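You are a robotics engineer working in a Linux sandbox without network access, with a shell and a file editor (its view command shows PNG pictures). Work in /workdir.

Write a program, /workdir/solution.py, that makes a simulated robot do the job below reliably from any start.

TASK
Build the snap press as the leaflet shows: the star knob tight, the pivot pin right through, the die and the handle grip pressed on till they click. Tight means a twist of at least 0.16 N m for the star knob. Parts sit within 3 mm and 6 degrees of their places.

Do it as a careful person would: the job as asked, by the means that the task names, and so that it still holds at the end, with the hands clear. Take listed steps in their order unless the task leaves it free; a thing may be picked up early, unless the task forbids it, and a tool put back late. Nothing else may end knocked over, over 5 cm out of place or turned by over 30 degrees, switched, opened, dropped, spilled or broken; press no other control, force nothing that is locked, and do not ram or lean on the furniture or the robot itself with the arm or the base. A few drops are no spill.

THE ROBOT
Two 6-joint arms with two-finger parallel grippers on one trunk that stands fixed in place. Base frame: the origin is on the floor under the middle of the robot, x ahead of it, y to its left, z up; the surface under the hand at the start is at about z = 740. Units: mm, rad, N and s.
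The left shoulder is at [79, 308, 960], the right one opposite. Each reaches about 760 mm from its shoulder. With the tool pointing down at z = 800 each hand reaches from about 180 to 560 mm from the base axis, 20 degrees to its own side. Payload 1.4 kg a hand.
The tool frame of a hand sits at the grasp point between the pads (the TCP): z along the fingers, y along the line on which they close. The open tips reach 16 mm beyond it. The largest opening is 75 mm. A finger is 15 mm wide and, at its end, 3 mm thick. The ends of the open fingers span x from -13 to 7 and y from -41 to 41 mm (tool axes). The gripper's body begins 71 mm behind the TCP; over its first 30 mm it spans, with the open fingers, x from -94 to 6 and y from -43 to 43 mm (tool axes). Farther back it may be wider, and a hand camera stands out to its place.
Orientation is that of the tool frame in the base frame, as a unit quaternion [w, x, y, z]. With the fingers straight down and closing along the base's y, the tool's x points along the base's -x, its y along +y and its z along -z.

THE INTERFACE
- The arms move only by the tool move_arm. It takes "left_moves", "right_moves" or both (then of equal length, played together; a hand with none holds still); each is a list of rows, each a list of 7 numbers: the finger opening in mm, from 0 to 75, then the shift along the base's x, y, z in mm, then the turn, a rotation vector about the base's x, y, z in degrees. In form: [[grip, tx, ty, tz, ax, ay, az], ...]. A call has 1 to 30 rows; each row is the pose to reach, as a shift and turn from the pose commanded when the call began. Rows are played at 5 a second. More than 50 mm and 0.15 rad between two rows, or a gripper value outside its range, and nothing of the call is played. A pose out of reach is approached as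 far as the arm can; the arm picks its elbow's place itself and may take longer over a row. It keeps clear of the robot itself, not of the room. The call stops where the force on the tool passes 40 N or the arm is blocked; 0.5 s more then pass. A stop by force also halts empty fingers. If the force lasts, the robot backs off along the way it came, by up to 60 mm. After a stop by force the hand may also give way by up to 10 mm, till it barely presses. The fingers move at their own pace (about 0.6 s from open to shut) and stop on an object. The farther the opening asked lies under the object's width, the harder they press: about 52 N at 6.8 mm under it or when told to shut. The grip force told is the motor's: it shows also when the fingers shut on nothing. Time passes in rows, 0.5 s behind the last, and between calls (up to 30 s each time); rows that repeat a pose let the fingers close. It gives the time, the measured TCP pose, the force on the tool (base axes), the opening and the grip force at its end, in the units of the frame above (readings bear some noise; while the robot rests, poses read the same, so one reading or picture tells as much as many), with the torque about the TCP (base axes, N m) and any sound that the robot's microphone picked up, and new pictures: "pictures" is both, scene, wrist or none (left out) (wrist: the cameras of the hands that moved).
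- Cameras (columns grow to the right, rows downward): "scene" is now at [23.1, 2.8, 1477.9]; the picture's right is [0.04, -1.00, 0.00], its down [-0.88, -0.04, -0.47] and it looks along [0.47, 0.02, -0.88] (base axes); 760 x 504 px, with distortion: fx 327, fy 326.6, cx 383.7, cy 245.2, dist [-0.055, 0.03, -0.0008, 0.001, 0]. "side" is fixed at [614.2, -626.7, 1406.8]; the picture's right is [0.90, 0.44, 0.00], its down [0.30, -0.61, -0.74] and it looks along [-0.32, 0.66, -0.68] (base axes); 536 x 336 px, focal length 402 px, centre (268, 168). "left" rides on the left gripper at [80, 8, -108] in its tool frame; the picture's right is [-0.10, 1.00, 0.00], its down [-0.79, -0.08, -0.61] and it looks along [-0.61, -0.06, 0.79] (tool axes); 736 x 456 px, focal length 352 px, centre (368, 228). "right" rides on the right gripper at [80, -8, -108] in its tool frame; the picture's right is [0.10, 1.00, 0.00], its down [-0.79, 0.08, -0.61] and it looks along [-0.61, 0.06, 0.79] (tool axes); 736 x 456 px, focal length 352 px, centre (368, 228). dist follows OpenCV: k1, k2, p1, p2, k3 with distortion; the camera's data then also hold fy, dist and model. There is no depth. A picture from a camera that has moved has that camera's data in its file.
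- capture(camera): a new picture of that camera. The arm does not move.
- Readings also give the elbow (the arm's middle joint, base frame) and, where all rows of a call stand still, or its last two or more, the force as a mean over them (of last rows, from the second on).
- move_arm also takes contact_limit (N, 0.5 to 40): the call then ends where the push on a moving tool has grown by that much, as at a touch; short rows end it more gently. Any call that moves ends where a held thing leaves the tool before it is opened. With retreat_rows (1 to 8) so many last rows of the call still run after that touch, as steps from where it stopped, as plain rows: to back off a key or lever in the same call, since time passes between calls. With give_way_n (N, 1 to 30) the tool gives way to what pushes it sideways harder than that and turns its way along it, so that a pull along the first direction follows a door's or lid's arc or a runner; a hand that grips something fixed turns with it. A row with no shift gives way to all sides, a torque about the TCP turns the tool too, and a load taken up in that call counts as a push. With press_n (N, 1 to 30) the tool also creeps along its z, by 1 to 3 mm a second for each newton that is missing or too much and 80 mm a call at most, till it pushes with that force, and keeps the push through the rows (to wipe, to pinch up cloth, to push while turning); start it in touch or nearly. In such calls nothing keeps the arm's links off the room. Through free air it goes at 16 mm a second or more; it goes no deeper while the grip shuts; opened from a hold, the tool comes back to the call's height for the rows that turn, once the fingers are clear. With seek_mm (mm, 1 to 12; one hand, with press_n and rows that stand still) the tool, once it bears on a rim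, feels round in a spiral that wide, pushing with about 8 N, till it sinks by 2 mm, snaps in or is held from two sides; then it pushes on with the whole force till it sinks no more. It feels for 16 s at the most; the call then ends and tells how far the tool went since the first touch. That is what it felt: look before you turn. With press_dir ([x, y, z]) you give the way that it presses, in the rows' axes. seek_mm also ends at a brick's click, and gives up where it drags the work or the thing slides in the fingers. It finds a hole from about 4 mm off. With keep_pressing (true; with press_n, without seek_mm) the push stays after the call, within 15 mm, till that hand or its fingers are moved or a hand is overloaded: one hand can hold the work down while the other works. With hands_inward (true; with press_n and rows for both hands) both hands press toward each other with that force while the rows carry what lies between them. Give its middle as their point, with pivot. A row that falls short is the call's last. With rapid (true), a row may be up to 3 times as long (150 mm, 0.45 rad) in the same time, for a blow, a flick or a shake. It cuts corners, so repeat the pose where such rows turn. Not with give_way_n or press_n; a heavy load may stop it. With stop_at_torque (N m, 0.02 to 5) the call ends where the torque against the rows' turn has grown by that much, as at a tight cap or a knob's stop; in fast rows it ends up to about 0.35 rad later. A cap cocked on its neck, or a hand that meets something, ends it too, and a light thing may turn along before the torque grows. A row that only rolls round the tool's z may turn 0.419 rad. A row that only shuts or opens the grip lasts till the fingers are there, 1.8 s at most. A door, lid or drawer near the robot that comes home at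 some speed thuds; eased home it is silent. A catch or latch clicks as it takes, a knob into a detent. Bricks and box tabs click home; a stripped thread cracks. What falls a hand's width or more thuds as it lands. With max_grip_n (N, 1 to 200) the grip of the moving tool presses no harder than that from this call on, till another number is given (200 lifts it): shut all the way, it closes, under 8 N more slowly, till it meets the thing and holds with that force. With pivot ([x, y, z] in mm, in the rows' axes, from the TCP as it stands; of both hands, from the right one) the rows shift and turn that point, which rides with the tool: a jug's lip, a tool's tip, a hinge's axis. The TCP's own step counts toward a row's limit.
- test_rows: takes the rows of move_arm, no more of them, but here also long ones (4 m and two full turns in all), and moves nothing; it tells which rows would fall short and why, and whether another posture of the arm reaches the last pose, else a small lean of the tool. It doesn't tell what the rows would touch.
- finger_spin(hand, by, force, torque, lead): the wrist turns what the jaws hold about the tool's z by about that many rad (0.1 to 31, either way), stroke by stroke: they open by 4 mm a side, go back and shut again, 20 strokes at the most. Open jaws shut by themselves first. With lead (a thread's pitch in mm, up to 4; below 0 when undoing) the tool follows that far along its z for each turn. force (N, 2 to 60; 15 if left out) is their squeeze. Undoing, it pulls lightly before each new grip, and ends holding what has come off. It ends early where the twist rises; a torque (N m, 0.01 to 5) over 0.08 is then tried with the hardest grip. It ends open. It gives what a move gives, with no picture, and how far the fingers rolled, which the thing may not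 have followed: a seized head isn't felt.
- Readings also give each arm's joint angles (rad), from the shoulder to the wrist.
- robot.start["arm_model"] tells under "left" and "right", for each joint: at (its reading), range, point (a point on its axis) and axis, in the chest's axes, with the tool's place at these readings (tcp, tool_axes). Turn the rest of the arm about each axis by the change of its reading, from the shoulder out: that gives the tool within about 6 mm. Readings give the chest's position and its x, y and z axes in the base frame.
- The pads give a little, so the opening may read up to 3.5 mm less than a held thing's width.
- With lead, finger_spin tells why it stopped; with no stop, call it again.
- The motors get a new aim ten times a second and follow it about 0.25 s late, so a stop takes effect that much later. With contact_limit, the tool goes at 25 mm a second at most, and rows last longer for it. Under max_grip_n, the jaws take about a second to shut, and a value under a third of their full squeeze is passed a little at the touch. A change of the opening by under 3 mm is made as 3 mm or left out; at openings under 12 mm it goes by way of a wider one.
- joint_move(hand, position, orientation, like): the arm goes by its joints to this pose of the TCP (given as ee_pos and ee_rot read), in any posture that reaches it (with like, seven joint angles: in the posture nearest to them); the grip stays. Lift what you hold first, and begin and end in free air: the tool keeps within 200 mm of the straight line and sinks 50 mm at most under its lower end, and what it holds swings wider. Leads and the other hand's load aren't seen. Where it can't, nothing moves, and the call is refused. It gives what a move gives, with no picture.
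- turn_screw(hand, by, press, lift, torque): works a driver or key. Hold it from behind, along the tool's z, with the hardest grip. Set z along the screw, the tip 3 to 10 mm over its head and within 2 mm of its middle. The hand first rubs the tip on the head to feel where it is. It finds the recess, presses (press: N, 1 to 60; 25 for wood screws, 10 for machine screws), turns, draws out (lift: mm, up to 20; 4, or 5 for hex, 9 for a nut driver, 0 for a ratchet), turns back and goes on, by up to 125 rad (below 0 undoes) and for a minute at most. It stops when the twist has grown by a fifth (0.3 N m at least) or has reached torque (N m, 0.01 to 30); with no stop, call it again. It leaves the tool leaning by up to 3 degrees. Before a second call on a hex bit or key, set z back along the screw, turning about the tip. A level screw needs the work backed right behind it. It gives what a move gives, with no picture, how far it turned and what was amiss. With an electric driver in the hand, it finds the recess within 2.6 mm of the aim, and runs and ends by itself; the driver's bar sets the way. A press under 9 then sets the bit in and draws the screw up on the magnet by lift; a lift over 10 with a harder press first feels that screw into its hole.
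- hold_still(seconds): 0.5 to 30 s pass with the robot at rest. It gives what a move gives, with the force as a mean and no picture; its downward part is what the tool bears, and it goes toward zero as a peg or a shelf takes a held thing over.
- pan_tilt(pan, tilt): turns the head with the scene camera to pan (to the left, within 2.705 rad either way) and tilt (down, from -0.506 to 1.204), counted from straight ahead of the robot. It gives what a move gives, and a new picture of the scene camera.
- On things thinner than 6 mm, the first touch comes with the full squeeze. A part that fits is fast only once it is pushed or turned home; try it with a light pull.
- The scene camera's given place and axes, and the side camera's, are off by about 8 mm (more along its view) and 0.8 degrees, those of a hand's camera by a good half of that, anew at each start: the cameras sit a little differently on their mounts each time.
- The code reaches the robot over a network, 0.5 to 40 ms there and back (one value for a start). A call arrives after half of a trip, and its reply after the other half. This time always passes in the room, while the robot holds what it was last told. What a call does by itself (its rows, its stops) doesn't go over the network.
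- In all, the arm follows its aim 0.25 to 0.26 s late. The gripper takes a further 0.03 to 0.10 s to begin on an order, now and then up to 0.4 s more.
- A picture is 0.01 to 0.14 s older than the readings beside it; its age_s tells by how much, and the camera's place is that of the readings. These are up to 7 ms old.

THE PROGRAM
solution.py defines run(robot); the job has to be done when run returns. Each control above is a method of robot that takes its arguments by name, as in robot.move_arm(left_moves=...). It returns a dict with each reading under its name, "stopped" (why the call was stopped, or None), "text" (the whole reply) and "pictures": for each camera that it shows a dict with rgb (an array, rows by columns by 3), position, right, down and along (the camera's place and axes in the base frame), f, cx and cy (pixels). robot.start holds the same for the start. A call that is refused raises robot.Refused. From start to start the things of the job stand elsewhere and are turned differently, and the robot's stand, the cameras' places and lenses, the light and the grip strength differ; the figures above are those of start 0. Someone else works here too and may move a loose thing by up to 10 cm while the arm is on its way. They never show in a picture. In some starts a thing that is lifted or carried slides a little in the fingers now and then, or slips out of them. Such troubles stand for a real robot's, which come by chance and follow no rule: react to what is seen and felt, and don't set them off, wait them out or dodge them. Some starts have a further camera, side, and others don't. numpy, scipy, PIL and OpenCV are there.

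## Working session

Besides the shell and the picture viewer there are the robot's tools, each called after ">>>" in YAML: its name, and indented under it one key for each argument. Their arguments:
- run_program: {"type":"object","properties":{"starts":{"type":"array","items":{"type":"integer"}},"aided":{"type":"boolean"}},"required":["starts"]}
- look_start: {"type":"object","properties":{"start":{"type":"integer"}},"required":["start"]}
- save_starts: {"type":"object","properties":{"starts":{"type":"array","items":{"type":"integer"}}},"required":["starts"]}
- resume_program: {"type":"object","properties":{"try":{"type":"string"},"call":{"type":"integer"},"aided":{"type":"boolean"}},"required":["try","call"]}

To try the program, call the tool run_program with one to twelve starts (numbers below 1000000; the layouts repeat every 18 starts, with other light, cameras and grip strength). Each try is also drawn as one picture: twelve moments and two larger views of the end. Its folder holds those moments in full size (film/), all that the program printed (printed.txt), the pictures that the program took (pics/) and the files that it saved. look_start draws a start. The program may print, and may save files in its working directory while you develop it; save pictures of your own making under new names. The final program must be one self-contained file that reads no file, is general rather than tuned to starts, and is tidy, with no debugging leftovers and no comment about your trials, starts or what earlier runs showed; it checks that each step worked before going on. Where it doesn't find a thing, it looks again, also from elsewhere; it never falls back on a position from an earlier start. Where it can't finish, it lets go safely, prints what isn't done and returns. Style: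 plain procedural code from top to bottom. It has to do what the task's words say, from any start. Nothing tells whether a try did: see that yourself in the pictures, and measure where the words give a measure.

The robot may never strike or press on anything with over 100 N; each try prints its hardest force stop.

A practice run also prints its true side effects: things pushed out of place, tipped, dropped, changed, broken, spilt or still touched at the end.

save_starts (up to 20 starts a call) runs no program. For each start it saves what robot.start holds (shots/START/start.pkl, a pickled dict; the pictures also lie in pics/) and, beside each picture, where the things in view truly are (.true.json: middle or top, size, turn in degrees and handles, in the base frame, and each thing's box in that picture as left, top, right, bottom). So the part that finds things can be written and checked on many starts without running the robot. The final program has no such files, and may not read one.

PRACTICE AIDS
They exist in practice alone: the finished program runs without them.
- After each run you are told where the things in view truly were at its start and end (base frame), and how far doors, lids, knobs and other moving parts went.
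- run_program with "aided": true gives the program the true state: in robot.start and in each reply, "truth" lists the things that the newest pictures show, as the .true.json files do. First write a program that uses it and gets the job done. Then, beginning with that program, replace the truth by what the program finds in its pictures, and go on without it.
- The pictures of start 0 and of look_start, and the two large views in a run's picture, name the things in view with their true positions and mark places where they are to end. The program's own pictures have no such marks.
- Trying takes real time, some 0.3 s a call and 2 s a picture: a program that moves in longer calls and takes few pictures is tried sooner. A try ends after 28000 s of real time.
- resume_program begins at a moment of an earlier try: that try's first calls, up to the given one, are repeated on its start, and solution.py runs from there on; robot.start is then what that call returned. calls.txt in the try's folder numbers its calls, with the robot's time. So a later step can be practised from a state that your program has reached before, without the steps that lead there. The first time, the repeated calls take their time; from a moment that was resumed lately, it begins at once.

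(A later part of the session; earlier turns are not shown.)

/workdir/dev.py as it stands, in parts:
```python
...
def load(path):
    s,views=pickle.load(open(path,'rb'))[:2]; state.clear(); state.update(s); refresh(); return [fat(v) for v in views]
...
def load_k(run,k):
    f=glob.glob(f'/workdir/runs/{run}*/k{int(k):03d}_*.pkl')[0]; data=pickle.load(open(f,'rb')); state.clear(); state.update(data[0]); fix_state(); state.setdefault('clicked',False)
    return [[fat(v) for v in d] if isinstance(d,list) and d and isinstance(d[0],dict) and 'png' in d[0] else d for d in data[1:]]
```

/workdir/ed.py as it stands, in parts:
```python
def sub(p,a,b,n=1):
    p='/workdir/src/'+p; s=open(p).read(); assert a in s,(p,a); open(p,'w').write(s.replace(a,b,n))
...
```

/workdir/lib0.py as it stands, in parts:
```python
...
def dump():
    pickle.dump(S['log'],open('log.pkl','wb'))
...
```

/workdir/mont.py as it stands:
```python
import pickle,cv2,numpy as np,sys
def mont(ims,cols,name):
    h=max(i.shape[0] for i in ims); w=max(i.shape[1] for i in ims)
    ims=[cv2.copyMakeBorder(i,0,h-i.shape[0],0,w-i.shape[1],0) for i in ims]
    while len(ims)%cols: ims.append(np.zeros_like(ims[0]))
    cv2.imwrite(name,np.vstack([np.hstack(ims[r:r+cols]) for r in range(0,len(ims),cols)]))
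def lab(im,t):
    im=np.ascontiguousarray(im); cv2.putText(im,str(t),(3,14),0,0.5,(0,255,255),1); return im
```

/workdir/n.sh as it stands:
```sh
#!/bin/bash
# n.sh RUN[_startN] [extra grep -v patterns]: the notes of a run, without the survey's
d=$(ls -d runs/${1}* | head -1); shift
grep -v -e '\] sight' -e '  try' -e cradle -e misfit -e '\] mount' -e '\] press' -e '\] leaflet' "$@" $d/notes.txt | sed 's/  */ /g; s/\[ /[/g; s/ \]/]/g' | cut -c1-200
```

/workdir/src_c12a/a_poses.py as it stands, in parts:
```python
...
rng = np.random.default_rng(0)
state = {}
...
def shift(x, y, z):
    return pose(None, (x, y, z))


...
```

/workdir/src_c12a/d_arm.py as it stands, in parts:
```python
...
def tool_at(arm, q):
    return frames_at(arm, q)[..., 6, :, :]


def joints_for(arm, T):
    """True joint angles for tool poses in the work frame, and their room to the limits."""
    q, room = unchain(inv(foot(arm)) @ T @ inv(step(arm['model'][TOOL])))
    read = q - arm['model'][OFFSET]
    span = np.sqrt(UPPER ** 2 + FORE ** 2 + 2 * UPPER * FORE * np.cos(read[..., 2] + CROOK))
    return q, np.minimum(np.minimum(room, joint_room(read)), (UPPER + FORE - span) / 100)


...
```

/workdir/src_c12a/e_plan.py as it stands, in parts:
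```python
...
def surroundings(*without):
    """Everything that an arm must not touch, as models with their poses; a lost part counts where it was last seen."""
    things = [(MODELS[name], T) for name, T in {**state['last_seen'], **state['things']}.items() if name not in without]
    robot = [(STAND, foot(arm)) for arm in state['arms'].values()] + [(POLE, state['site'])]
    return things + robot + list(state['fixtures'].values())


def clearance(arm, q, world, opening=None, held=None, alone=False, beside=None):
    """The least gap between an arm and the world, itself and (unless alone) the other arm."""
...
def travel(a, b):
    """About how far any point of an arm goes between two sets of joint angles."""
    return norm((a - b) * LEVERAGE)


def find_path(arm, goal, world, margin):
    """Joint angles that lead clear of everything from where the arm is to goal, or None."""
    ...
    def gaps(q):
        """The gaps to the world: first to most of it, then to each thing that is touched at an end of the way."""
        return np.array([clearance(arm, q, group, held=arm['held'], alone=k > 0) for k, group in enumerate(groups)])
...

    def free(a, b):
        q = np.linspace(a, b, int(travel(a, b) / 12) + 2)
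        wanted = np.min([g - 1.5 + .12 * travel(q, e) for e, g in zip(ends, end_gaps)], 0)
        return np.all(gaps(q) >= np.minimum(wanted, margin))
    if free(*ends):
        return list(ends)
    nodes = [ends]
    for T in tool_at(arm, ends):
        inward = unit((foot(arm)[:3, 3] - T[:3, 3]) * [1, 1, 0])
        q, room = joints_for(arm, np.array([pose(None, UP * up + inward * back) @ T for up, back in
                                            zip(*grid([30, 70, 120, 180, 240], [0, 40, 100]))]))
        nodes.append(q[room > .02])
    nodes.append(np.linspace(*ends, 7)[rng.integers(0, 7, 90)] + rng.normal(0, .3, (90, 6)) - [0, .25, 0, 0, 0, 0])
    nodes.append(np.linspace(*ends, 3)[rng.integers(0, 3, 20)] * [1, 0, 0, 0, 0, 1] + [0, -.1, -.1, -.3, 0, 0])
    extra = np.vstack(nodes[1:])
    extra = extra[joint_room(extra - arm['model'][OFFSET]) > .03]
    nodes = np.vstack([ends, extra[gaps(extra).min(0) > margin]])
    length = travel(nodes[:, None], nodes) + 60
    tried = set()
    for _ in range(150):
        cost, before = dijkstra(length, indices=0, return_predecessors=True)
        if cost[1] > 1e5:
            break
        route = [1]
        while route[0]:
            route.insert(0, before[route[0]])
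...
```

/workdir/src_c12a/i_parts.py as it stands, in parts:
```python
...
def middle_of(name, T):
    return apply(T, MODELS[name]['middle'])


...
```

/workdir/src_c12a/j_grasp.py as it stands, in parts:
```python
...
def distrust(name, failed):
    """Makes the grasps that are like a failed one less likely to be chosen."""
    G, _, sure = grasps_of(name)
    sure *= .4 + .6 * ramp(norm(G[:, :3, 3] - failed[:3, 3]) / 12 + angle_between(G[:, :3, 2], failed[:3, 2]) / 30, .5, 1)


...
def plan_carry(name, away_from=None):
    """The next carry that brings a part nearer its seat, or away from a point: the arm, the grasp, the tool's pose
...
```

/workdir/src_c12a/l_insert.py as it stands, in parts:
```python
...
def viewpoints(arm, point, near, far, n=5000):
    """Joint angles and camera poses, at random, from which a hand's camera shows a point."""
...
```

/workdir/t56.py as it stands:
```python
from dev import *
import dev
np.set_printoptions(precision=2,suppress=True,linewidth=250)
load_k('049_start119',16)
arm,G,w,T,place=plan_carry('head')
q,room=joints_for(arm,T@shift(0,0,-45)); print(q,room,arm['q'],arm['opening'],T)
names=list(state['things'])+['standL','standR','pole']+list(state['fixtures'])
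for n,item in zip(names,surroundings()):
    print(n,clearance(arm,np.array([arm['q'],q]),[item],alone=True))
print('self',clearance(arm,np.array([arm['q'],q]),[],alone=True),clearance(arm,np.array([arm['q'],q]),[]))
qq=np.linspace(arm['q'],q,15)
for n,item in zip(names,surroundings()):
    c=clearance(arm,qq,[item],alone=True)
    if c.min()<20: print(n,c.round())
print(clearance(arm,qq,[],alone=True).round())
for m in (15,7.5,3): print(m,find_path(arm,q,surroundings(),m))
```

```bash
cd /workdir && cat src/c_vision.py src/g_calib.py
```

```text
# ------------------------------------------------------------------ pictures

def paint_score(colours, paint):
    """How well colours suit a paint, from 0 to 1."""
    r, g, b = colours[..., 0], colours[..., 1], colours[..., 2]
    top = np.maximum(np.maximum(r, g), b) + 8
    if paint == 'green':
        return ramp((g - np.maximum(r, b * 1.04)) / top, .03, .13) * ramp((g - r) / top, .1, .25)
    if paint == 'red':
        return ramp((r - np.maximum(g, b)) / top, .3, .5) * ramp((g - b) / top, .2, .1)
    if paint == 'brass':
        return ramp((np.minimum(g, r) - b) / top, .25, .42) * ramp((r - g) / top, -.1, 0)
    if paint == 'wood':
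        return ramp((r - b) / top, .1, .2) * ramp((r - g) / top, .3, .2)
    if paint == 'board':
        return ramp((b - r) / top, -.12, 0) * ramp((g - b) / top, .2, .1)
    if paint in ('steel', 'coil', 'black', 'finger', 'paper'):
        return ramp((top - 8 - np.minimum(np.minimum(r, g), b)) / (top + 15), .42, .25)
    return np.ones_like(r)


def project(view, X):
    """Pixels of points given in the camera's frame."""
    return X[..., :2] / np.maximum(X[..., 2:], 1e-3) * view['f'] + view['centre']


def in_picture(view, X, border=4):
    uv = project(view, X)
    return (X[..., 2] > 25) & np.all((uv > border) & (uv < np.array(view['rgb'].shape[1::-1]) - 1 - border), -1)


def ray_entry(solid_, eye, rays):
    """At what multiple of their length rays enter a solid; infinite where they miss it."""
    entry = np.full(len(rays), np.inf)
    middle = solid_['middle'] - eye
    near = np.nonzero(middle @ middle - (rays @ middle) ** 2 / np.sum(rays * rays, 1) < solid_['radius'] ** 2)[0]
    if len(near):
        planes = solid_['planes']
        slope = rays[near] @ planes[:, :3].T + 1e-12
        t = -(planes[:, :3] @ eye + planes[:, 3]) / slope
        first, last = np.where(slope < 0, t, -np.inf).max(1), np.where(slope > 0, t, np.inf).min(1)
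        entry[near] = np.where((first < last) & (last > 0), first, np.inf)
    return entry


def outline(view, model, T, others=(), spacing=4.):
    """Points on the visible edges of a model at pose T in the camera's frame, with their normals."""
    V, ends, kind = model['V'], model['ends'], model['kind']
    facing = np.einsum('ekj,ej->ek', model['normals'], unit(inv(T)[:3, 3] - V[ends[:, 0]]))
    rim = (facing[:, 0] * facing[:, 1] < 0) & (kind != DRAWN)
    shown = rim | (kind == CREASE) & (facing.min(1) > .12) | (kind == DRAWN) & (facing[:, 0] > .2)
    shown = np.nonzero(shown & (model['paint'] != PAINTS.index('none')))[0]
    A, B = apply(T, V[ends[shown, 0]]), apply(T, V[ends[shown, 1]])
    length = norm(np.cross(B - A, unit(A + B))) * view['f'] / np.maximum((A[:, 2] + B[:, 2]) / 2, 60)
    run_up = np.cumsum(length)
    stations = np.arange(spacing / 2, length.sum(), spacing)
    k = np.minimum(np.searchsorted(run_up, stations), len(length) - 1)
    X = B[k] - (B - A)[k] * ((run_up[k] - stations) / length[k])[:, None]
    inside = in_picture(view, X)
    edge, along, X = shown[k][inside], (B - A)[k][inside], X[inside]

    def flat(direction):
        return (direction - X * direction[:, 2:] / X[:, 2:])[:, :2]
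    normal = unit(flat(along))[:, ::-1] * [1, -1]
    outward = np.where(kind[edge, None] == DRAWN, model['normals'][edge, 1], model['normals'][edge].sum(1))
    normal *= np.where(np.sum(normal * flat(outward @ T[:3, :3].T), 1) < 0, -1, 1)[:, None]

    # One ray just inside each edge tells if it is hidden, one just outside what lies behind it.
    n, aside = len(X), np.c_[normal, np.zeros(len(X))] * X[:, 2:] / view['f']
    rays = np.vstack([X - .3 * aside, X + 1.5 * aside])
    clear = 1 - .8 / norm(X) - .004 * (kind[edge] == DRAWN)
    seen, behind, depth = np.ones(n, bool), np.zeros(n, int), np.full(n, np.inf)
    for j, (other, place) in enumerate([(model, T)] + list(others)):
        eye, local = inv(place)[:3, 3], rays @ place[:3, :3]
        for number, solid_ in enumerate(other['solids']):
            entry = ray_entry(solid_, eye, local)
            if j == 0:
                entry[np.tile(model['owner'][edge] == number, 2)] = np.inf
            seen &= (entry[:n] > clear) & (entry[n:] > .96)
            behind[entry[n:] < depth] = solid_['paint']
            depth = np.minimum(depth, entry[n:])
    paint = model['paint'][edge]
    faint = (kind[edge] != DRAWN) & (~rim[edge] | (behind == paint))
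    seen &= ~(faint & rim[edge] & (depth < 1.012))
    points = dict(X=apply(inv(T), X), uv=project(view, X), normal=normal, paint=paint, faint=faint, edge=edge)
    return {key: value[seen] for key, value in points.items()}


def edge_gate(paint, inner, outer):
    """How well the colours on the two sides of an edge suit a thing of this paint."""
    within, beyond = paint_score(inner, paint), paint_score(outer, paint)
    darker = ramp((outer.mean(-1) - inner.mean(-1)) / (outer.mean(-1) + 10), -.05, .25)
    if paint in ('green', 'red', 'brass', 'board', 'wood', 'paper'):
        return within * (1 - .9 * beyond)
    if paint in ('black', 'finger'):
        return within * np.maximum(.3 + .7 * darker, 1 - beyond)
    return darker if paint == 'hole' else within


def find_edges(view, points, reach):
    """The best edges along each point's normal: their offsets in pixels, and their weights."""
    s, normal = np.arange(-reach - 4, reach + 4.01, .5), points['normal']
    image, colour = view['rgb'].astype(np.float32), 0
    for k in (-1, 0, 1):
        P = (points['uv'] + k * normal[:, ::-1] * [-1, 1])[:, None] + normal[:, None] * s[:, None]
        colour = colour + cv2.remap(image, P.astype(np.float32), None, cv2.INTER_LINEAR, borderMode=cv2.BORDER_REPLICATE) / 3
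    change = colour[:, 3:] - colour[:, :-3]
    grey = change.mean(2)
    slope = np.sqrt(grey ** 2 + 3 * np.mean((change - grey[..., None]) ** 2, 2))
    s, colour = (s[3:] + s[:-3]) / 2, (colour[:, 1:-2] + colour[:, 2:-1]) / 2
    before, peak, after = slope[:, 4:-6], slope[:, 5:-5], slope[:, 6:-4]
    offset = s[5:-5] + .25 * np.clip((after - before) / np.maximum(2 * peak - before - after, 1e-6), -1, 1)
    inner, outer = colour[:, :-10], colour[:, 10:]
    contrast = peak / (12 + .12 * np.maximum(inner.mean(2), outer.mean(2)))
    weight = contrast ** 2 / (contrast ** 2 + .25) * ((peak >= before) & (peak > after))
    weight *= ramp(peak / (cv2.dilate(slope, np.ones((1, 13), np.uint8))[:, 5:-5] + 1e-3), .1, .6)
    for paint in np.unique(points['paint']):
        i, name = points['paint'] == paint, PAINTS[paint]
        weight[i] *= np.where(points['faint'][i, None], .4 * paint_score(inner[i], name) * paint_score(outer[i], name),
                              .03 + .97 * edge_gate(name, inner[i], outer[i]))
    best = np.argsort(-weight, 1)[:, :5]
    return np.take_along_axis(offset, best, 1), np.take_along_axis(weight, best, 1)


def pull(view, points, edges, T, blur):
    """How the edges found pull on a model at pose T: normal equations for a step, and their support."""
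    X, (offset, weight) = apply(T, points['X']), edges
    moved = np.sum((project(view, X) - points['uv']) * points['normal'], 1)
    near = weight * np.exp(-.5 * ((offset - moved[:, None]) / blur) ** 2)
    total = near.sum(1)
    miss = (near * offset).sum(1) / np.maximum(total, 1e-9) - moved
    trust = total / (total + .25) / (blur ** 2 + 1)
    by_shift = np.c_[points['normal'], -np.sum(points['normal'] * X[:, :2], 1) / X[:, 2]] * view['f'] / X[:, 2:]
    by_shift = by_shift @ T[:3, :3]
    J = np.c_[by_shift, np.cross(points['X'], by_shift)]
    return J.T @ (J * trust[:, None]), J.T @ (trust * miss), near.max(1)[~points['faint']]


WIDE = ((20, (10, 7, 5)), (10, (4, 3, 2)), (5, (2, 1.2, 1)))
NEAR = ((8, (4, 3, 2)), (5, (2, 1.2, 1)))
FINE = ((4, (1.5, 1)),)


def shot(view, camera, slack, others=()):
    """A picture for fitting: its camera's pose, that pose's covariance, and what else stands in it."""
    return dict(view=view, look=inv(camera), slack=slack, others=[(m, inv(camera) @ T) for m, T in others])


def fit(model, T, doubt, shots, rounds=NEAR, prior=None):
    """Lays a model onto the edges in several pictures, from pose T.

    The pose is known beforehand as prior, with covariance doubt. Gives the pose, its covariance,
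    the share of its outline that lies on edges, and what each picture says by itself.
    """
    prior, known = T if prior is None else prior, np.linalg.inv(doubt)
    each = [dict(shot=s, T=s['look'] @ T, H=np.zeros((6, 6)), g=np.zeros(6), support=np.zeros(0)) for s in shots]
    H = known
    for reach, blurs in rounds:
        live = []
        for e in each:
            e['points'] = outline(e['shot']['view'], model, e['T'], e['shot']['others'])
            if len(e['points']['X']) >= 6:
                e['edges'] = find_edges(e['shot']['view'], e['points'], reach)
                live.append(e)
        for blur in np.repeat(blurs, 3):
            H, g = known, -known @ gap(prior, T)
            for e in live:
                e['H'], e['g'], e['support'] = pull(e['shot']['view'], e['points'], e['edges'], e['T'], blur)
                e['g'] = e['g'] + e['H'] @ gap(e['shot']['look'] @ T, e['T'])
                carry = adjoint(inv(e['T']))
                e['slack'] = carry @ e['shot']['slack'] @ carry.T
                e['share'] = np.linalg.inv(np.eye(6) + e['H'] @ e['slack'])
                H, g = H + e['share'] @ e['H'], g + e['share'] @ e['g']
            move = np.linalg.solve(H, g)
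            T = T @ step(move)
            for e in live:
                e['g'] = e['g'] - e['H'] @ move
                e['T'] = e['shot']['look'] @ T @ step(e['slack'] @ e['share'] @ e['g'])
    support = np.concatenate([e['support'] for e in each] + [np.zeros(0)])
    return dict(T=T, doubt=np.linalg.inv(H), score=support.sum() / (len(support) + 4), count=len(support), each=each)


# ------------------------------------------------------------------ calibrating the arms on the press

POSTURE_SLACK = spread(.4, .1)
RIGID = spread(.05, .02)


def nominal_mount(hand):
    s = SIDE[hand]
    along, right = unit([-.61, -.06 * s, .79]), np.array([-.0985 * s, .995, 0])
    right = unit(right - along * (along @ right))
    return pose(np.array([right, np.cross(along, right), along]).T, (80, 8 * s, -108))


def new_view(rgb, f, centre, **more):
    return dict(rgb=rgb, f=float(f), centre=np.array(centre, float) - .5, **more)


def arms_as_balls(*hands):
    return [balls_at(arm, arm['q'], arm['opening']) for arm in map(state['arms'].get, hands)]


def take_view(arm):
    """A picture of a hand's camera, with all that is needed to tell where it was taken."""
    picture, other = state['robot'].capture(camera=arm['hand'])['pictures'][arm['hand']], partner_of(arm)
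    return new_view(picture['rgb'], picture['f'], (picture['cx'], picture['cy']), hand=arm['hand'],
                    read=arm['read'], way=arm['way'], load=arm['load'], width=min(arm['width'], 75),
                    arms=arms_as_balls(other['hand']), partner=(round(other['width']), other['T']))


def camera_of(view):
    """A view's camera pose by its arm's calibration, and how that pose depends on the calibration."""
    arm = state['arms'][view['hand']]
    terms = error_terms(view['read'], view['way'], view['load'])
    frames = chain(view['read'] + np.sum(arm['model'][OFFSET.start:].reshape(4, 6) * terms, 0))
    eye = step(arm['model'][TOOL]) @ arm['mount']
    to_tool = adjoint(inv(eye)) @ adjoint(pose(frames[6, :3, :3].T))
    by_joint = to_tool @ screws(frames)
    J = np.hstack([adjoint(inv(frames[6] @ eye)), adjoint(inv(arm['mount']))] + [by_joint * row for row in terms])
    return foot(arm) @ frames[6] @ eye, J


def camera_doubt(view):
    J = camera_of(view)[1]
    return J @ state['arms'][view['hand']]['doubt'] @ J.T + POSTURE_SLACK


def fingers_in(view, camera):
    """The hand's own fingers as a thing that stands in its picture."""
    return fingers(round(view['width'])), camera @ inv(state['arms'][view['hand']]['mount'])


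def world_shot(view, *without, slack=POSTURE_SLACK * 2, camera=None):
    """A view made ready for fitting a thing in the work frame."""
    others = [(MODELS[name], T) for name, T in state['things'].items() if name not in without]
    if 'hand' not in view:
        return shot(view, view['camera'], spread(2, .25), others)
    camera = camera_of(view)[0] if camera is None else camera
    width, T = view['partner']
    return shot(view, camera, slack, others + [fingers_in(view, camera), (fingers(width), T)])


def find_mount(arm, views):
    """Finds where the camera sits on the hand from the fingers in its pictures."""
    nominal = nominal_mount(arm['hand'])
    carry = adjoint(nominal)
    doubt = carry @ spread(5, .4) @ carry.T
    shots = [shot(view, nominal, RIGID) for view in views]
    tries = [fit(fingers(75), shift(0, y, z), doubt, shots[:2], WIDE, np.eye(4)) for y in (-5, 0, 5) for z in (-5, 0, 5)]
    found = fit(fingers(75), max(tries, key=lambda t: t['score'])['T'], doubt, shots, NEAR, np.eye(4))
    note('mount', arm['hand'], found['score'], gap(nominal, inv(found['T']) @ nominal))  #DBG
    arm['mount'] = inv(found['T']) @ nominal


def sight_press(view):
    """Measures a view's camera pose on the press, and notes it for the calibration if it is sound."""
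    picture, doubt = world_shot(view, 'base', 'board', slack=RIGID), camera_doubt(view)
    camera = inv(picture['look'])
    unsure = math.sqrt(np.trace(doubt[3:5, 3:5]) + np.trace(doubt[:2, :2]) / 250 ** 2)
    starts = [np.eye(4)]
    if unsure > .025:
        turns = grid(*[np.arange(-3, 4) * .055] * 2)
        starts = [camera @ step([0, 0, 0, a, b, 0]) @ picture['look']
                  for a, b in zip(*turns) if math.hypot(a, b) < 2.5 * unsure]
    doubt = adjoint(camera) @ doubt @ adjoint(camera).T * 2
    rounds = WIDE if unsure > .008 else NEAR
    tries = [fit(MODELS['press'], T, doubt, [picture], rounds[:2], np.eye(4)) for T in starts]
    found = fit(MODELS['press'], max(tries, key=merit)['T'], doubt, [picture], FINE, np.eye(4))
    note('sight', view['hand'], round(unsure / DEG, 2), round(found['score'], 2), found['count'])  #DBG
    if found['score'] < .4 or found['count'] < (150 if unsure > .025 else 40):
        return False
    seen = found['each'][0]
    carry = adjoint(inv(seen['T']))
    H, g = carry.T @ seen['H'] @ carry, -carry.T @ seen['g']
    share = np.linalg.inv(np.eye(6) + H @ POSTURE_SLACK)
    view['sighting'] = inv(picture['look'] @ found['T']), share @ H, share @ g
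    return True


def merit(found):
    return found['score'] * found['count'] ** .25


def calibrate(arm):
    """Fits an arm's errors to all its sightings of the press; those that disagree count less."""
    for turn in range(4):
        H = np.diag(DOUBT ** -2.)
        g = H @ (USUAL - arm['model'])
        for view in arm['sightings']:
            (camera, J), (seen, A, b) = camera_of(view), view['sighting']
            b = b - A @ gap(seen, camera)
            view['misfit'] = b @ np.linalg.solve(A + np.linalg.inv(spread(50, 10)), b)
            weight = 1 / (1 + view['misfit'] / 25) if turn else 1
            H, g = H + weight * J.T @ A @ J, g + weight * J.T @ b
        arm['doubt'] = np.linalg.inv(H)
        arm['model'] = arm['model'] + arm['doubt'] @ g
    place_arm(arm)


def learn_from(view):
    """Improves the arm's calibration with a new view, if the press shows in it."""
    if sight_press(view):
        arm = state['arms'][view['hand']]
        arm['sightings'].append({key: view[key] for key in ('hand', 'read', 'way', 'load', 'sighting')})
        calibrate(arm)
    return view
```

```bash
cd /workdir && ./n.sh 049_start121 | grep -n -i -B6 -A6 "no place to watch" | cut -c1-220 | head -80; python3 t56.py 2>&1 | tail -22 | cut -c1-250
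```

```text
19-[45 49] measure die k006@78 0.61 [29, 43] [0.78 0.56] by [0.2 -0.5 -0.4 -0.1 0.2 0.2] seat [0.1 0.4 33.4 -0.1 -0.1 0.] sd [0.46 0.33 0.32]
20-[46 49] hold die k007@80 w 20.1 score 0.61 29 [-0.6 -0. 0. -0. -0.6 -0.] F [-0.4 0.1 0.4]
21-[46 49] anchor left 0.7 185 [0.1 0.7 0.8 -0.1 -0.1 -0.1]
22-[46 49] anchor right 0.73 170 [0.4 -0.8 2.6 0.2 -0.5 -0.2]
23-[46 49] measure die k008@81 0.59 [29, 43] [0.65 0.6] by [-0.6 0.1 0.2 -0.1 -0.3 -0.1] seat [-1. -0.3 21.2 -0.1 -0.1 -0.] sd [0.41 0.31 0.3]
24-[46 49] hold die k009@82 w 20.1 score 0.6 29 [-0.6 -0. -0.1 -0. -0.6 0.] F [-0.4 0.1 0.4]
25:[48 63] SETBACK the right camera finds no place to watch from k010@86
26-[50 63] anchor None 0.83 273 [-0.2 -0.1 -0.1 -0. 0. -0.]
27-[50 63] base k011@89 1.48 0.77 0.77 [1.1 0.4 -0. 0. -0. -0.2]
28-[51 63] hold die k012@91 w 20.1 score 0.69 30 [-0.7 -0. 0.3 0. -0.6 -0.] F [-1.4 0.4 0.6]
29-[53 66] watch [-210.22 3.79 61.42] own [-30.31 -61. 150.56] 404
30-[59 67] hold die k013@101 w 20.1 score 0.71 30 [-0.7 -0. 0.3 0. -0.8 -0.] F [-1.7 0.6 -1.5]
31-[59 67] anchor left 0.71 180 [0.9 1.5 2.1 -0. -0.2 -0.1]
--
1030-[1068 208] centre -0.3
1031-[1071 208] anchor left 0.62 66 [0.3 1.9 -0.4 0.1 -0.2 0.]
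1032-[1071 209] anchor right 0.72 85 [-0.5 -1.3 0.5 -0.1 0. -0.]
1033-[1071 209] receiver head 0.5 8 [0.1 -0.2 -0.1 -0.1 -0. -0.9]
1034-[1071 209] measure grip k211@1366 0.87 [80, 102] [0.89 0.89] by [-0.2 0.2 0.2 -1.1 0.4 0.5] seat [-2.4 1. -1.7 -0.9 -1.6 0.] sd [1.07 0.74 0.91]
1035-[1071 209] DONE grip k212@1366 [-2.1 1.6 -1.7 -1.3 -1.3 0.] True
1036:[1072 225] SETBACK the left camera finds no place to watch from k213@1368
1037:[1073 243] SETBACK the left camera finds no place to watch from k214@1370
1038-[1075 256] watch [-190.43 -46.9 -79.53] own [-158.59 232.21 66.41] 89
1039-[1077 257] watch [-36.9 -127.05 65.8] own [-189.66 -46.04 -80.26] 1164
1040-[1077 257] anchor left 0.48 60 [-0.7 -2.1 -0.7 -0.1 -0.1 -0.]
1041-[1077 257] anchor right 0.0 0 [0. 0. 0. 0. 0. 0.]
1042-[1077 257] receiver head 0.62 268 [0.3 -0.3 0.2 0.2 -0.4 -1.7]
1043-[1077 257] anchor left 0.62 146 [-0.1 0.6 0.4 -0.2 -0.8 -0.3]
ram [40. 40.]
spring [40. 40.]
knob [40. 40.]
standL [38.48 40.  ]
standR [40.    3.93]
pole [40. 40.]
table [34.01 40.  ]
board [25.01 40.  ]
520 [40. 40.]
700 [40. 40.]
-520 [40. 40.]
-700 [40. 40.]
self [40. 40.] [40. 40.]
base [ 30.  16. -17.  -4.   5.  33.  40.  40.  40.  40.  40.  40.  40.  40.  40.]
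board [40. 40. 40. 40. 40. 34. 11. 10. 12. 28. 40. 40. 40. 40. 40.]
head [40. 40. 40. 40. 40. 40. 40. 40. 40. 38. 25. 17.  5.  7. 14.]
lever [40. 40. 40. 35. 11.  8.  1. -4. -0. 14. 36. 40. 40. 40. 40.]
standR [40. 40. 40. 40. 40. 40. 40. 40. 40. 40. 40. 40. 40. 32.  4.]
[40. 40. 40. 40. 40. 40. 40. 40. 40. 40. 40. 40. 40. 40. 40.]
15 None
7.5 [array([ 1.01,  0.64,  0.41, -1.47, -0.44,  1.57]), array([ 0.82,  0.21,  0.33, -1.57, -0.24,  1.77]), array([ 0.2 ,  0.26,  0.61, -1.43,  0.23,  0.94]), array([-0.55,  0.12,  0.9 , -1.27,  0.43,  1.  ])]
3 [array([ 1.01,  0.64,  0.41, -1.47, -0.44,  1.57]), array([ 0.52,  0.24,  0.25, -0.91,  0.04,  1.64]), array([-0.55,  0.12,  0.9 , -1.27,  0.43,  1.  ])]
```

```bash
cd /workdir && cat > t57.py <<'E'
from dev import *
import dev,time
np.set_printoptions(precision=2,suppress=True,linewidth=250)
load_k('049_start119',16)
arm,G,w,T,place=plan_carry('head')
q,room=joints_for(arm,T@shift(0,0,-45))
for m in (15,7.5,3):
    t=time.time(); print(m,[find_path(arm,q,surroundings(),m) is not None for _ in range(6)],time.time()-t)
for k in (10,213,214):
    load_k('049_start121',k)
    for h,a in state['arms'].items():
        print(k,h,a['q'],a['opening'],a['held'] and a['held']['name'],a['T'][:3,3])
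        names=list(state['things'])+['standL','standR','pole']+list(state['fixtures'])
        print('  ',{n:round(float(clearance(a,a['q'],[item],alone=True)[0]),1) for n,item in zip(names,surroundings()) if clearance(a,a['q'],[item],alone=True)[0]<30},'self',clearance(a,a['q'],[],alone=True),'other',clearance(a,a['q'],[]))
E
python3 t57.py
```

```text
plan head right direct score 0.91 start 0.98 goal 1.0 sure 0.93 w 38.0 lean 28.48 best [0.02 1.  ] [1. 1.]
15 [False, False, False, False, False, False] 5.268342733383179
7.5 [True, True, True, True, True, True] 1.7000401020050049
3 [True, True, True, True, True, True] 1.2599866390228271
10 left [-0.33  0.87 -0.35 -0.5  -0.11  1.62] 0.0 die [-1.89 40.47 80.84]
   {'die': -7.4} self [40.] other [17.48]
10 right [ 0.99  0.75  0.31 -2.03 -0.2   0.1 ] 12.0 None [-90.08  79.13  49.51]
   {'table': 27.6, 'board': 18.6} self [40.] other [17.48]
213 left [ 0.33  0.38  0.78 -1.99 -1.07  1.26] 12.0 None [-34.99 207.76 173.36]
   {'grip': 27.2} self [40.] other [40.]
213 right [ 0.95  0.86 -0.7  -0.82 -0.1   1.66] 12.0 None [-14.72 119.79 222.79]
   {} self [40.] other [40.]
214 left [ 0.33  0.38  0.78 -1.99 -1.07  1.26] 12.0 None [-35.31 207.79 173.23]
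   {'grip': 27.4} self [40.] other [40.]
214 right [ 0.96  0.86 -0.7  -0.82 -0.1   1.66] 12.0 None [-14.99 120.34 222.89]
   {} self [40.] other [40.]
```

```bash
cd /workdir && ./n.sh 049_start119 | grep -n -E "plan|SETBACK" | cut -c1-220 | head -30; cat > t57.py <<'E'
from dev import *
import dev,time,io,contextlib
np.set_printoptions(precision=2,suppress=True,linewidth=250)
load_k('049_start119',16)
for i in range(8):
    arm,G,w,T,place=plan_carry('head')
    arm['opening']=w+16
    q,room=joints_for(arm,T@shift(0,0,-45))
    print(clearance(arm,q,surroundings()),[find_path(arm,q,surroundings(),m) is not None for m in (15,7.5,3)])
    distrust('head',G)
def cands(k,h,name):
    load_k('049_start121',k)
    a=state['arms'][h]; T=state['things'][name]
    q,c=viewpoints(a,middle_of(name,T),140,340)
    print(k,len(q),[[int(find_path(a,x,surroundings(),m) is not None) for m in (7.5,3)] for x in q[:12]])
cands(10,'right','die'); cands(213,'left','pin')
E
python3 t57.py
```

```text
10:[32 50] plan die left direct score 0.47 start 1.0 goal 1.0 sure 0.47 w 22.0 lean 5.9 best [1. 0.75] [1. 1.]
73:[95 58] plan head right direct score 0.95 start 0.98 goal 1.0 sure 0.96 w 38.0 lean 50.82 best [0. 1.] [1. 1.]
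74:[97 60] SETBACK no free way for the right arm k016@145
77:[99 61] plan head right direct score 0.95 start 0.98 goal 1.0 sure 0.96 w 38.0 lean 50.82 best [0. 1.] [1. 1.]
78:[100 62] SETBACK no free way for the right arm k018@149
81:[100 63] plan head right direct score 0.95 start 0.98 goal 1.0 sure 0.96 w 38.0 lean 50.82 best [0. 1.] [1. 1.]
82:[101 64] SETBACK no free way for the right arm k020@151
85:[101 65] plan head right direct score 0.95 start 0.98 goal 1.0 sure 0.96 w 38.0 lean 50.82 best [0. 1.] [1. 1.]
86:[102 66] SETBACK no free way for the right arm k022@153
89:[102 67] plan head right direct score 0.95 start 0.98 goal 1.0 sure 0.96 w 38.0 lean 50.82 best [0. 1.] [1. 1.]
90:[103 68] SETBACK no free way for the right arm k024@155
93:[103 69] plan head right direct score 0.95 start 0.98 goal 1.0 sure 0.96 w 38.0 lean 50.82 best [0. 1.] [1. 1.]
94:[104 70] SETBACK no free way for the right arm k026@157
97:[104 70] plan head right direct score 0.95 start 0.98 goal 1.0 sure 0.96 w 38.0 lean 50.82 best [0. 1.] [1. 1.]
98:[105 71] SETBACK no free way for the right arm k028@159
101:[105 72] plan head right direct score 0.95 start 0.98 goal 1.0 sure 0.96 w 38.0 lean 50.82 best [0. 1.] [1. 1.]
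102:[106 73] SETBACK no free way for the right arm k030@161
105:[106 74] plan head right direct score 0.95 start 0.98 goal 1.0 sure 0.96 w 38.0 lean 50.82 best [0. 1.] [1. 1.]
106:[107 75] SETBACK no free way for the right arm k032@163
plan head right direct score 0.91 start 0.98 goal 1.0 sure 0.93 w 38.0 lean 28.48 best [0.02 1.  ] [1. 1.]
[3.93] [False, True, True]
plan head right direct score 0.79 start 1.0 goal 1.0 sure 0.79 w 38.0 lean 27.54 best [0.02 1.  ] [1. 1.]
[12.] [False, True, True]
plan head right direct score 0.78 start 1.0 goal 1.0 sure 0.78 w 38.0 lean 50.12 best [0.02 1.  ] [1. 1.]
[8.14] [False, True, True]
plan head right direct score 0.65 start 1.0 goal 1.0 sure 0.65 w 28.0 lean 43.34 best [0.02 1.  ] [1. 1.]
[12.28] [True, True, True]
plan head right direct score 0.63 start 1.0 goal 1.0 sure 0.63 w 28.0 lean 29.07 best [0.02 1.  ] [1. 1.]
[10.52] [True, True, True]
plan head right direct score 0.63 start 1.0 goal 1.0 sure 0.63 w 28.0 lean 44.26 best [0.02 1.  ] [1. 1.]
[8.] [False, False, True]
plan head right direct score 0.62 start 1.0 goal 1.0 sure 0.62 w 28.0 lean 48.11 best [0.02 1.  ] [1. 1.]
[23.3] [True, True, True]
plan head right direct score 0.61 start 1.0 goal 1.0 sure 0.61 w 30.0 lean 33.93 best [0.02 1.  ] [1. 1.]
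[8.] [False, True, True]
10 526 [[1, 0], [1, 1], [1, 1], [1, 1], [1, 1], [1, 1], [0, 0], [1, 1], [1, 1], [1, 1], [1, 1], [1, 1]]
213 89 [[0, 0], [1, 1], [1, 1], [1, 0], [1, 1], [0, 0], [0, 0], [0, 1], [0, 0], [1, 0], [1, 1], [1, 1]]
```

```bash
cd /workdir && cat > t58.py <<'E'
from dev import *
import dev,time,io,contextlib,sys,os
np.set_printoptions(precision=2,suppress=True,linewidth=250)
if not os.path.exists('/tmp/paths.pkl'):
    cases=[]
    load_k('049_start119',16)
    for i in range(10):
        with contextlib.redirect_stdout(io.StringIO()): arm,G,w,T,place=plan_carry('head')
        cases.append(('049_start119',16,arm['hand'],w+16,joints_for(arm,T@shift(0,0,-45))[0])); distrust('head',G)
    for k,h,name in ((10,'right','die'),(213,'left','pin')):
        load_k('049_start121',k)
        a=state['arms'][h]; T=state['things'][name]
        q,c=viewpoints(a,middle_of(name,T),140,220)
        cases+=[('049_start121',k,h,12,x) for x in q[:12]]
    pickle.dump(cases,open('/tmp/paths.pkl','wb'))
cases=pickle.load(open('/tmp/paths.pkl','rb'))
for m in (15,7.5):
    t=time.time(); out=[]; L=[]
    for run,k,h,o,q in cases:
        load_k(run,k); a=state['arms'][h]; a['opening']=o
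        p=find_path(a,q,surroundings(),m); out.append(int(p is not None))
        if p: L.append(sum(travel(x,y) for x,y in zip(p,p[1:])))
    print(m,''.join(map(str,out)),sum(out),len(out),round(time.time()-t),np.mean(L))
E
python3 t58.py
python3 - <<'E'
from ed import *
sub('e_plan.py','''    def free(a, b):
        q = np.linspace(a, b, int(travel(a, b) / 12) + 2)
        wanted = np.min([g - 1.5 + .12 * travel(q, e) for e, g in zip(ends, end_gaps)], 0)
        return np.all(gaps(q) >= np.minimum(wanted, margin))
''','''    def roomy(q):
        """Whether postures keep the margin; near an end of the way they need little more room than that has."""
        wanted = np.min([g - 1.5 + .12 * travel(q, e) for e, g in zip(ends, end_gaps)], 0)
        return np.all(gaps(q) >= np.minimum(wanted, margin), 0)

    def free(a, b):
        return roomy(np.linspace(a, b, int(travel(a, b) / 12) + 2)).all()
''')
sub('e_plan.py','''    nodes = np.vstack([ends, extra[gaps(extra).min(0) > margin]])
''','''    nodes = np.vstack([ends, extra[roomy(extra)]])
''')
sub('e_plan.py','''    extra = np.vstack(nodes[1:])
''','''    for end in ends:
        around = end + rng.normal(0, .12, (40, 6))
        nodes.append(around[np.argsort(-gaps(around).min(0))[:8]])
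    extra = np.vstack(nodes[1:])
''')
E
python3 t58.py
```

```text
15 0000101000111111111111000001000000 15 34 28 494.16953759947756
7.5 1111101110111111111111000001000000 21 34 22 651.3736952679479
15 0001101010111111111111000000000000 16 34 29 486.42099600029775
7.5 1111101110111111111111000000000000 20 34 25 602.3895257410495
```

```bash
cd /workdir && cat > t59.py <<'E'
from dev import *
import dev,time
np.set_printoptions(precision=2,suppress=True,linewidth=250)
cases=pickle.load(open('/tmp/paths.pkl','rb'))
for run,k,h,o,q in [cases[i] for i in (5,9,22,23,24,25)]:
    load_k(run,k); a=state['arms'][h]; a['opening']=o
    print(run,k,a['q'],q,tool_at(a,q)[:3,3],tool_at(a,q)[:3,2])
    names=list(state['things'])+['standL','standR','pole']+list(state['fixtures'])
    qq=np.linspace(a['q'],q,15)
    for n,item in zip(names,surroundings()):
        c=clearance(a,qq,[item],alone=True)
        if c.min()<20: print('  ',n,c.round())
    print('   other',clearance(a,qq,[]).round())
E
python3 t59.py
```

```text
049_start119 16 [ 1.01  0.64  0.41 -1.47 -0.44  1.57] [ 0.01  0.04  1.04 -1.49 -0.66 -0.93] [-123.98 -376.74   69.92] [ 0.34 -0.61 -0.72]
   base [29. 20.  0. 11. 16. 36. 40. 40. 40. 40. 40. 40. 40. 40. 40.]
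   head [40. 40. 40. 40. 40. 40. 40. 40. 40. 40. 40. 30. 11.  2.  8.]
   lever [40. 40. 40. 40. 24. 15. 17. 14. 13. 17. 20. 26. 40. 40. 40.]
   other [40. 40. 40. 40. 40. 40. 40. 40. 40. 40. 40. 40. 40. 40. 40.]
049_start119 16 [ 1.01  0.64  0.41 -1.47 -0.44  1.57] [-0.87  0.16  1.08 -1.54  1.    1.21] [-144.65 -416.95   66.17] [ 0.75  0.41 -0.51]
   base [ 29.   9. -13.   2.  14.  40.  40.  40.  40.  40.  40.  40.  40.  40.  40.]
   board [40. 40. 40. 40. 40. 19. -3. -8.  2. 25. 40. 40. 40. 40. 40.]
   head [40. 40. 40. 40. 40. 40. 40.  7. -4. 10.  5. -2. -2.  4. 13.]
   lever [40. 40. 40. 24.  2. -2. -9. -7.  2. 18. 40. 40. 40. 40. 40.]
   standR [40. 40. 40. 40. 40. 40. 40. 40. 40. 40. 40. 40. 40. 24.  9.]
   table [36. 28. 22. 17. 14. 12. 11. 11. 14. 18. 24. 31. 40. 39. 35.]
   board [27. 19. 13.  8.  5.  3.  2.  2.  5.  9. 18. 34. 40. 40. 40.]
   -520 [40. 40. 40. 40. 40. 40. 40. 40. 40. 40. 40. 27. 18. 13. 13.]
   other [40. 40. 40. 40. 40. 40. 40. 40. 40. 40. 40. 40. 40. 40. 40.]
049_start121 213 [ 0.33  0.38  0.78 -1.99 -1.07  1.26] [-0.96  0.46  0.97 -2.85  1.11  1.18] [-75.09 -11.13 174.88] [ 0.99  0.16 -0.05]
   head [40. 40. 40. 40. 40. 35. 20.  8. -3.  1. -1. -5.  2. 21. 40.]
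   grip [ 27.  -1.  -8. -10. -19. -18. -18. -18. -11.  -2.  13.  33.  40.  40.  40.]
   lever [ 40.  40.  29.  19.   8.  -1. -12. -10. -10.  -7.  -8.  -4.  11.  30.  40.]
   pin [40. 40. 40. 40. 40. 40. 40. 40. 38. 20.  4. -7. -3.  9. 31.]
   ram [40. 40. 40. 40. 40. 40. 30. 11. -7. -7. -8.  1. 21. 40. 40.]
   spring [ 40.  40.  40.  40.  40.  40.  28.  11.  -2. -13.  -3.  10.  28.  40.  40.]
   other [ 40.  36.  19.  12.  11. -13. -45. -60. -64. -57. -32. -20. -11.  10.  26.]
049_start121 213 [ 0.33  0.38  0.78 -1.99 -1.07  1.26] [-1.02  0.55  0.79 -2.8   1.06 -0.25] [-74.66 -21.94 157.41] [ 1.    0.04 -0.03]
   head [ 40.  40.  40.  40.  40.  32.  17.  -0.  -5.  -5. -10. -10.  -5.  16.  40.]
   grip [ 27.  -2.  -6. -12. -16. -20. -20. -16. -16.  -2.  24.  40.  40.  40.  40.]
   lever [ 40.  40.  30.  24.  12.  -6. -10. -12. -13.  -9. -10.  -3.   3.  25.  40.]
   pin [40. 40. 40. 40. 40. 40. 40. 40. 22. 10. -6. -6. -7.  5. 31.]
   ram [ 40.  40.  40.  40.  40.  40.  27.   8. -11.  -8. -10.   8.  23.  40.  40.]
   spring [ 40.  40.  40.  40.  40.  40.  25.   5. -13.  -8.  -9.   9.  25.  40.  40.]
   other [ 40.  40.  38.  24.  13. -17. -49. -56. -63. -49. -19.  -8.  10.  26.  31.]
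049_start121 213 [ 0.33  0.38  0.78 -1.99 -1.07  1.26] [-0.96  0.53  0.94 -2.78  0.67 -0.9 ] [-76.62  -6.46 131.67] [ 0.95 -0.26 -0.18]
   head [ 40.  40.  40.  40.  40.  31.  17.   4. -11. -12. -14.  -7.   5.  21.  40.]
   grip [ 27.   1.  -2.  -6. -12. -14. -19. -21. -11.   9.  33.  40.  40.  40.  40.]
   lever [ 40.  40.  34.  32.  22.   5.  -3. -11.  -2.   8.  21.  29.  35.  40.  40.]
   pin [40. 40. 40. 40. 40. 40. 40. 40. 34. 12. 16. 15. 20. 26. 34.]
   ram [40. 40. 40. 40. 40. 40. 29. 14. -0. -4. -5.  8. 25. 39. 40.]
   spring [40. 40. 40. 40. 40. 40. 32. 16.  3. -0.  0. 12. 22. 39. 40.]
   standL [40. 40. 40. 40. 40. 40. 40. 40. 40. 40. 40. 40. 40. 35. 20.]
   other [ 40.  40.  40.  34.  21. -12. -43. -59. -58. -62. -33.  -3.  26.  34.  37.]
049_start121 213 [ 0.33  0.38  0.78 -1.99 -1.07  1.26] [-0.98  0.4   0.68 -2.27  0.75  0.02] [-69.28 -66.49 158.59] [ 0.95 -0.18 -0.25]
   base [40. 40. 40. 40. 40. 40. 40. 40. 40. 40. 32. 17. 17. 31. 40.]
   head [ 40.  40.  40.  40.  40.  20.  -1.  -8. -13. -11.  -9.  -3.  13.  28.  40.]
   grip [ 27.  -0. -11. -13. -15. -18. -20. -21. -15.   9.  33.  40.  40.  40.  40.]
   lever [ 40.  40.  25.  14.   5. -10. -11. -14.  -9. -10.  -5.   3.  24.  40.  40.]
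   pin [40. 40. 40. 40. 40. 40. 40. 40. 18. -1. -4. -6. 19. 40. 40.]
   ram [ 40.  40.  40.  40.  40.  32.  15.  -3. -10.  -9.   7.  32.  40.  40.  40.]
   spring [40. 40. 40. 40. 40. 26.  7. -9. -8. -6. 14. 37. 40. 40. 40.]
   knob [40. 40. 40. 40. 40. 40. 40. 40. 40. 40. 28. 11.  2. 16. 36.]
   other [ 40.  40.  31.  17.   1.  -8. -36. -58. -65. -61. -36. -17.   8.  13.  17.]
```

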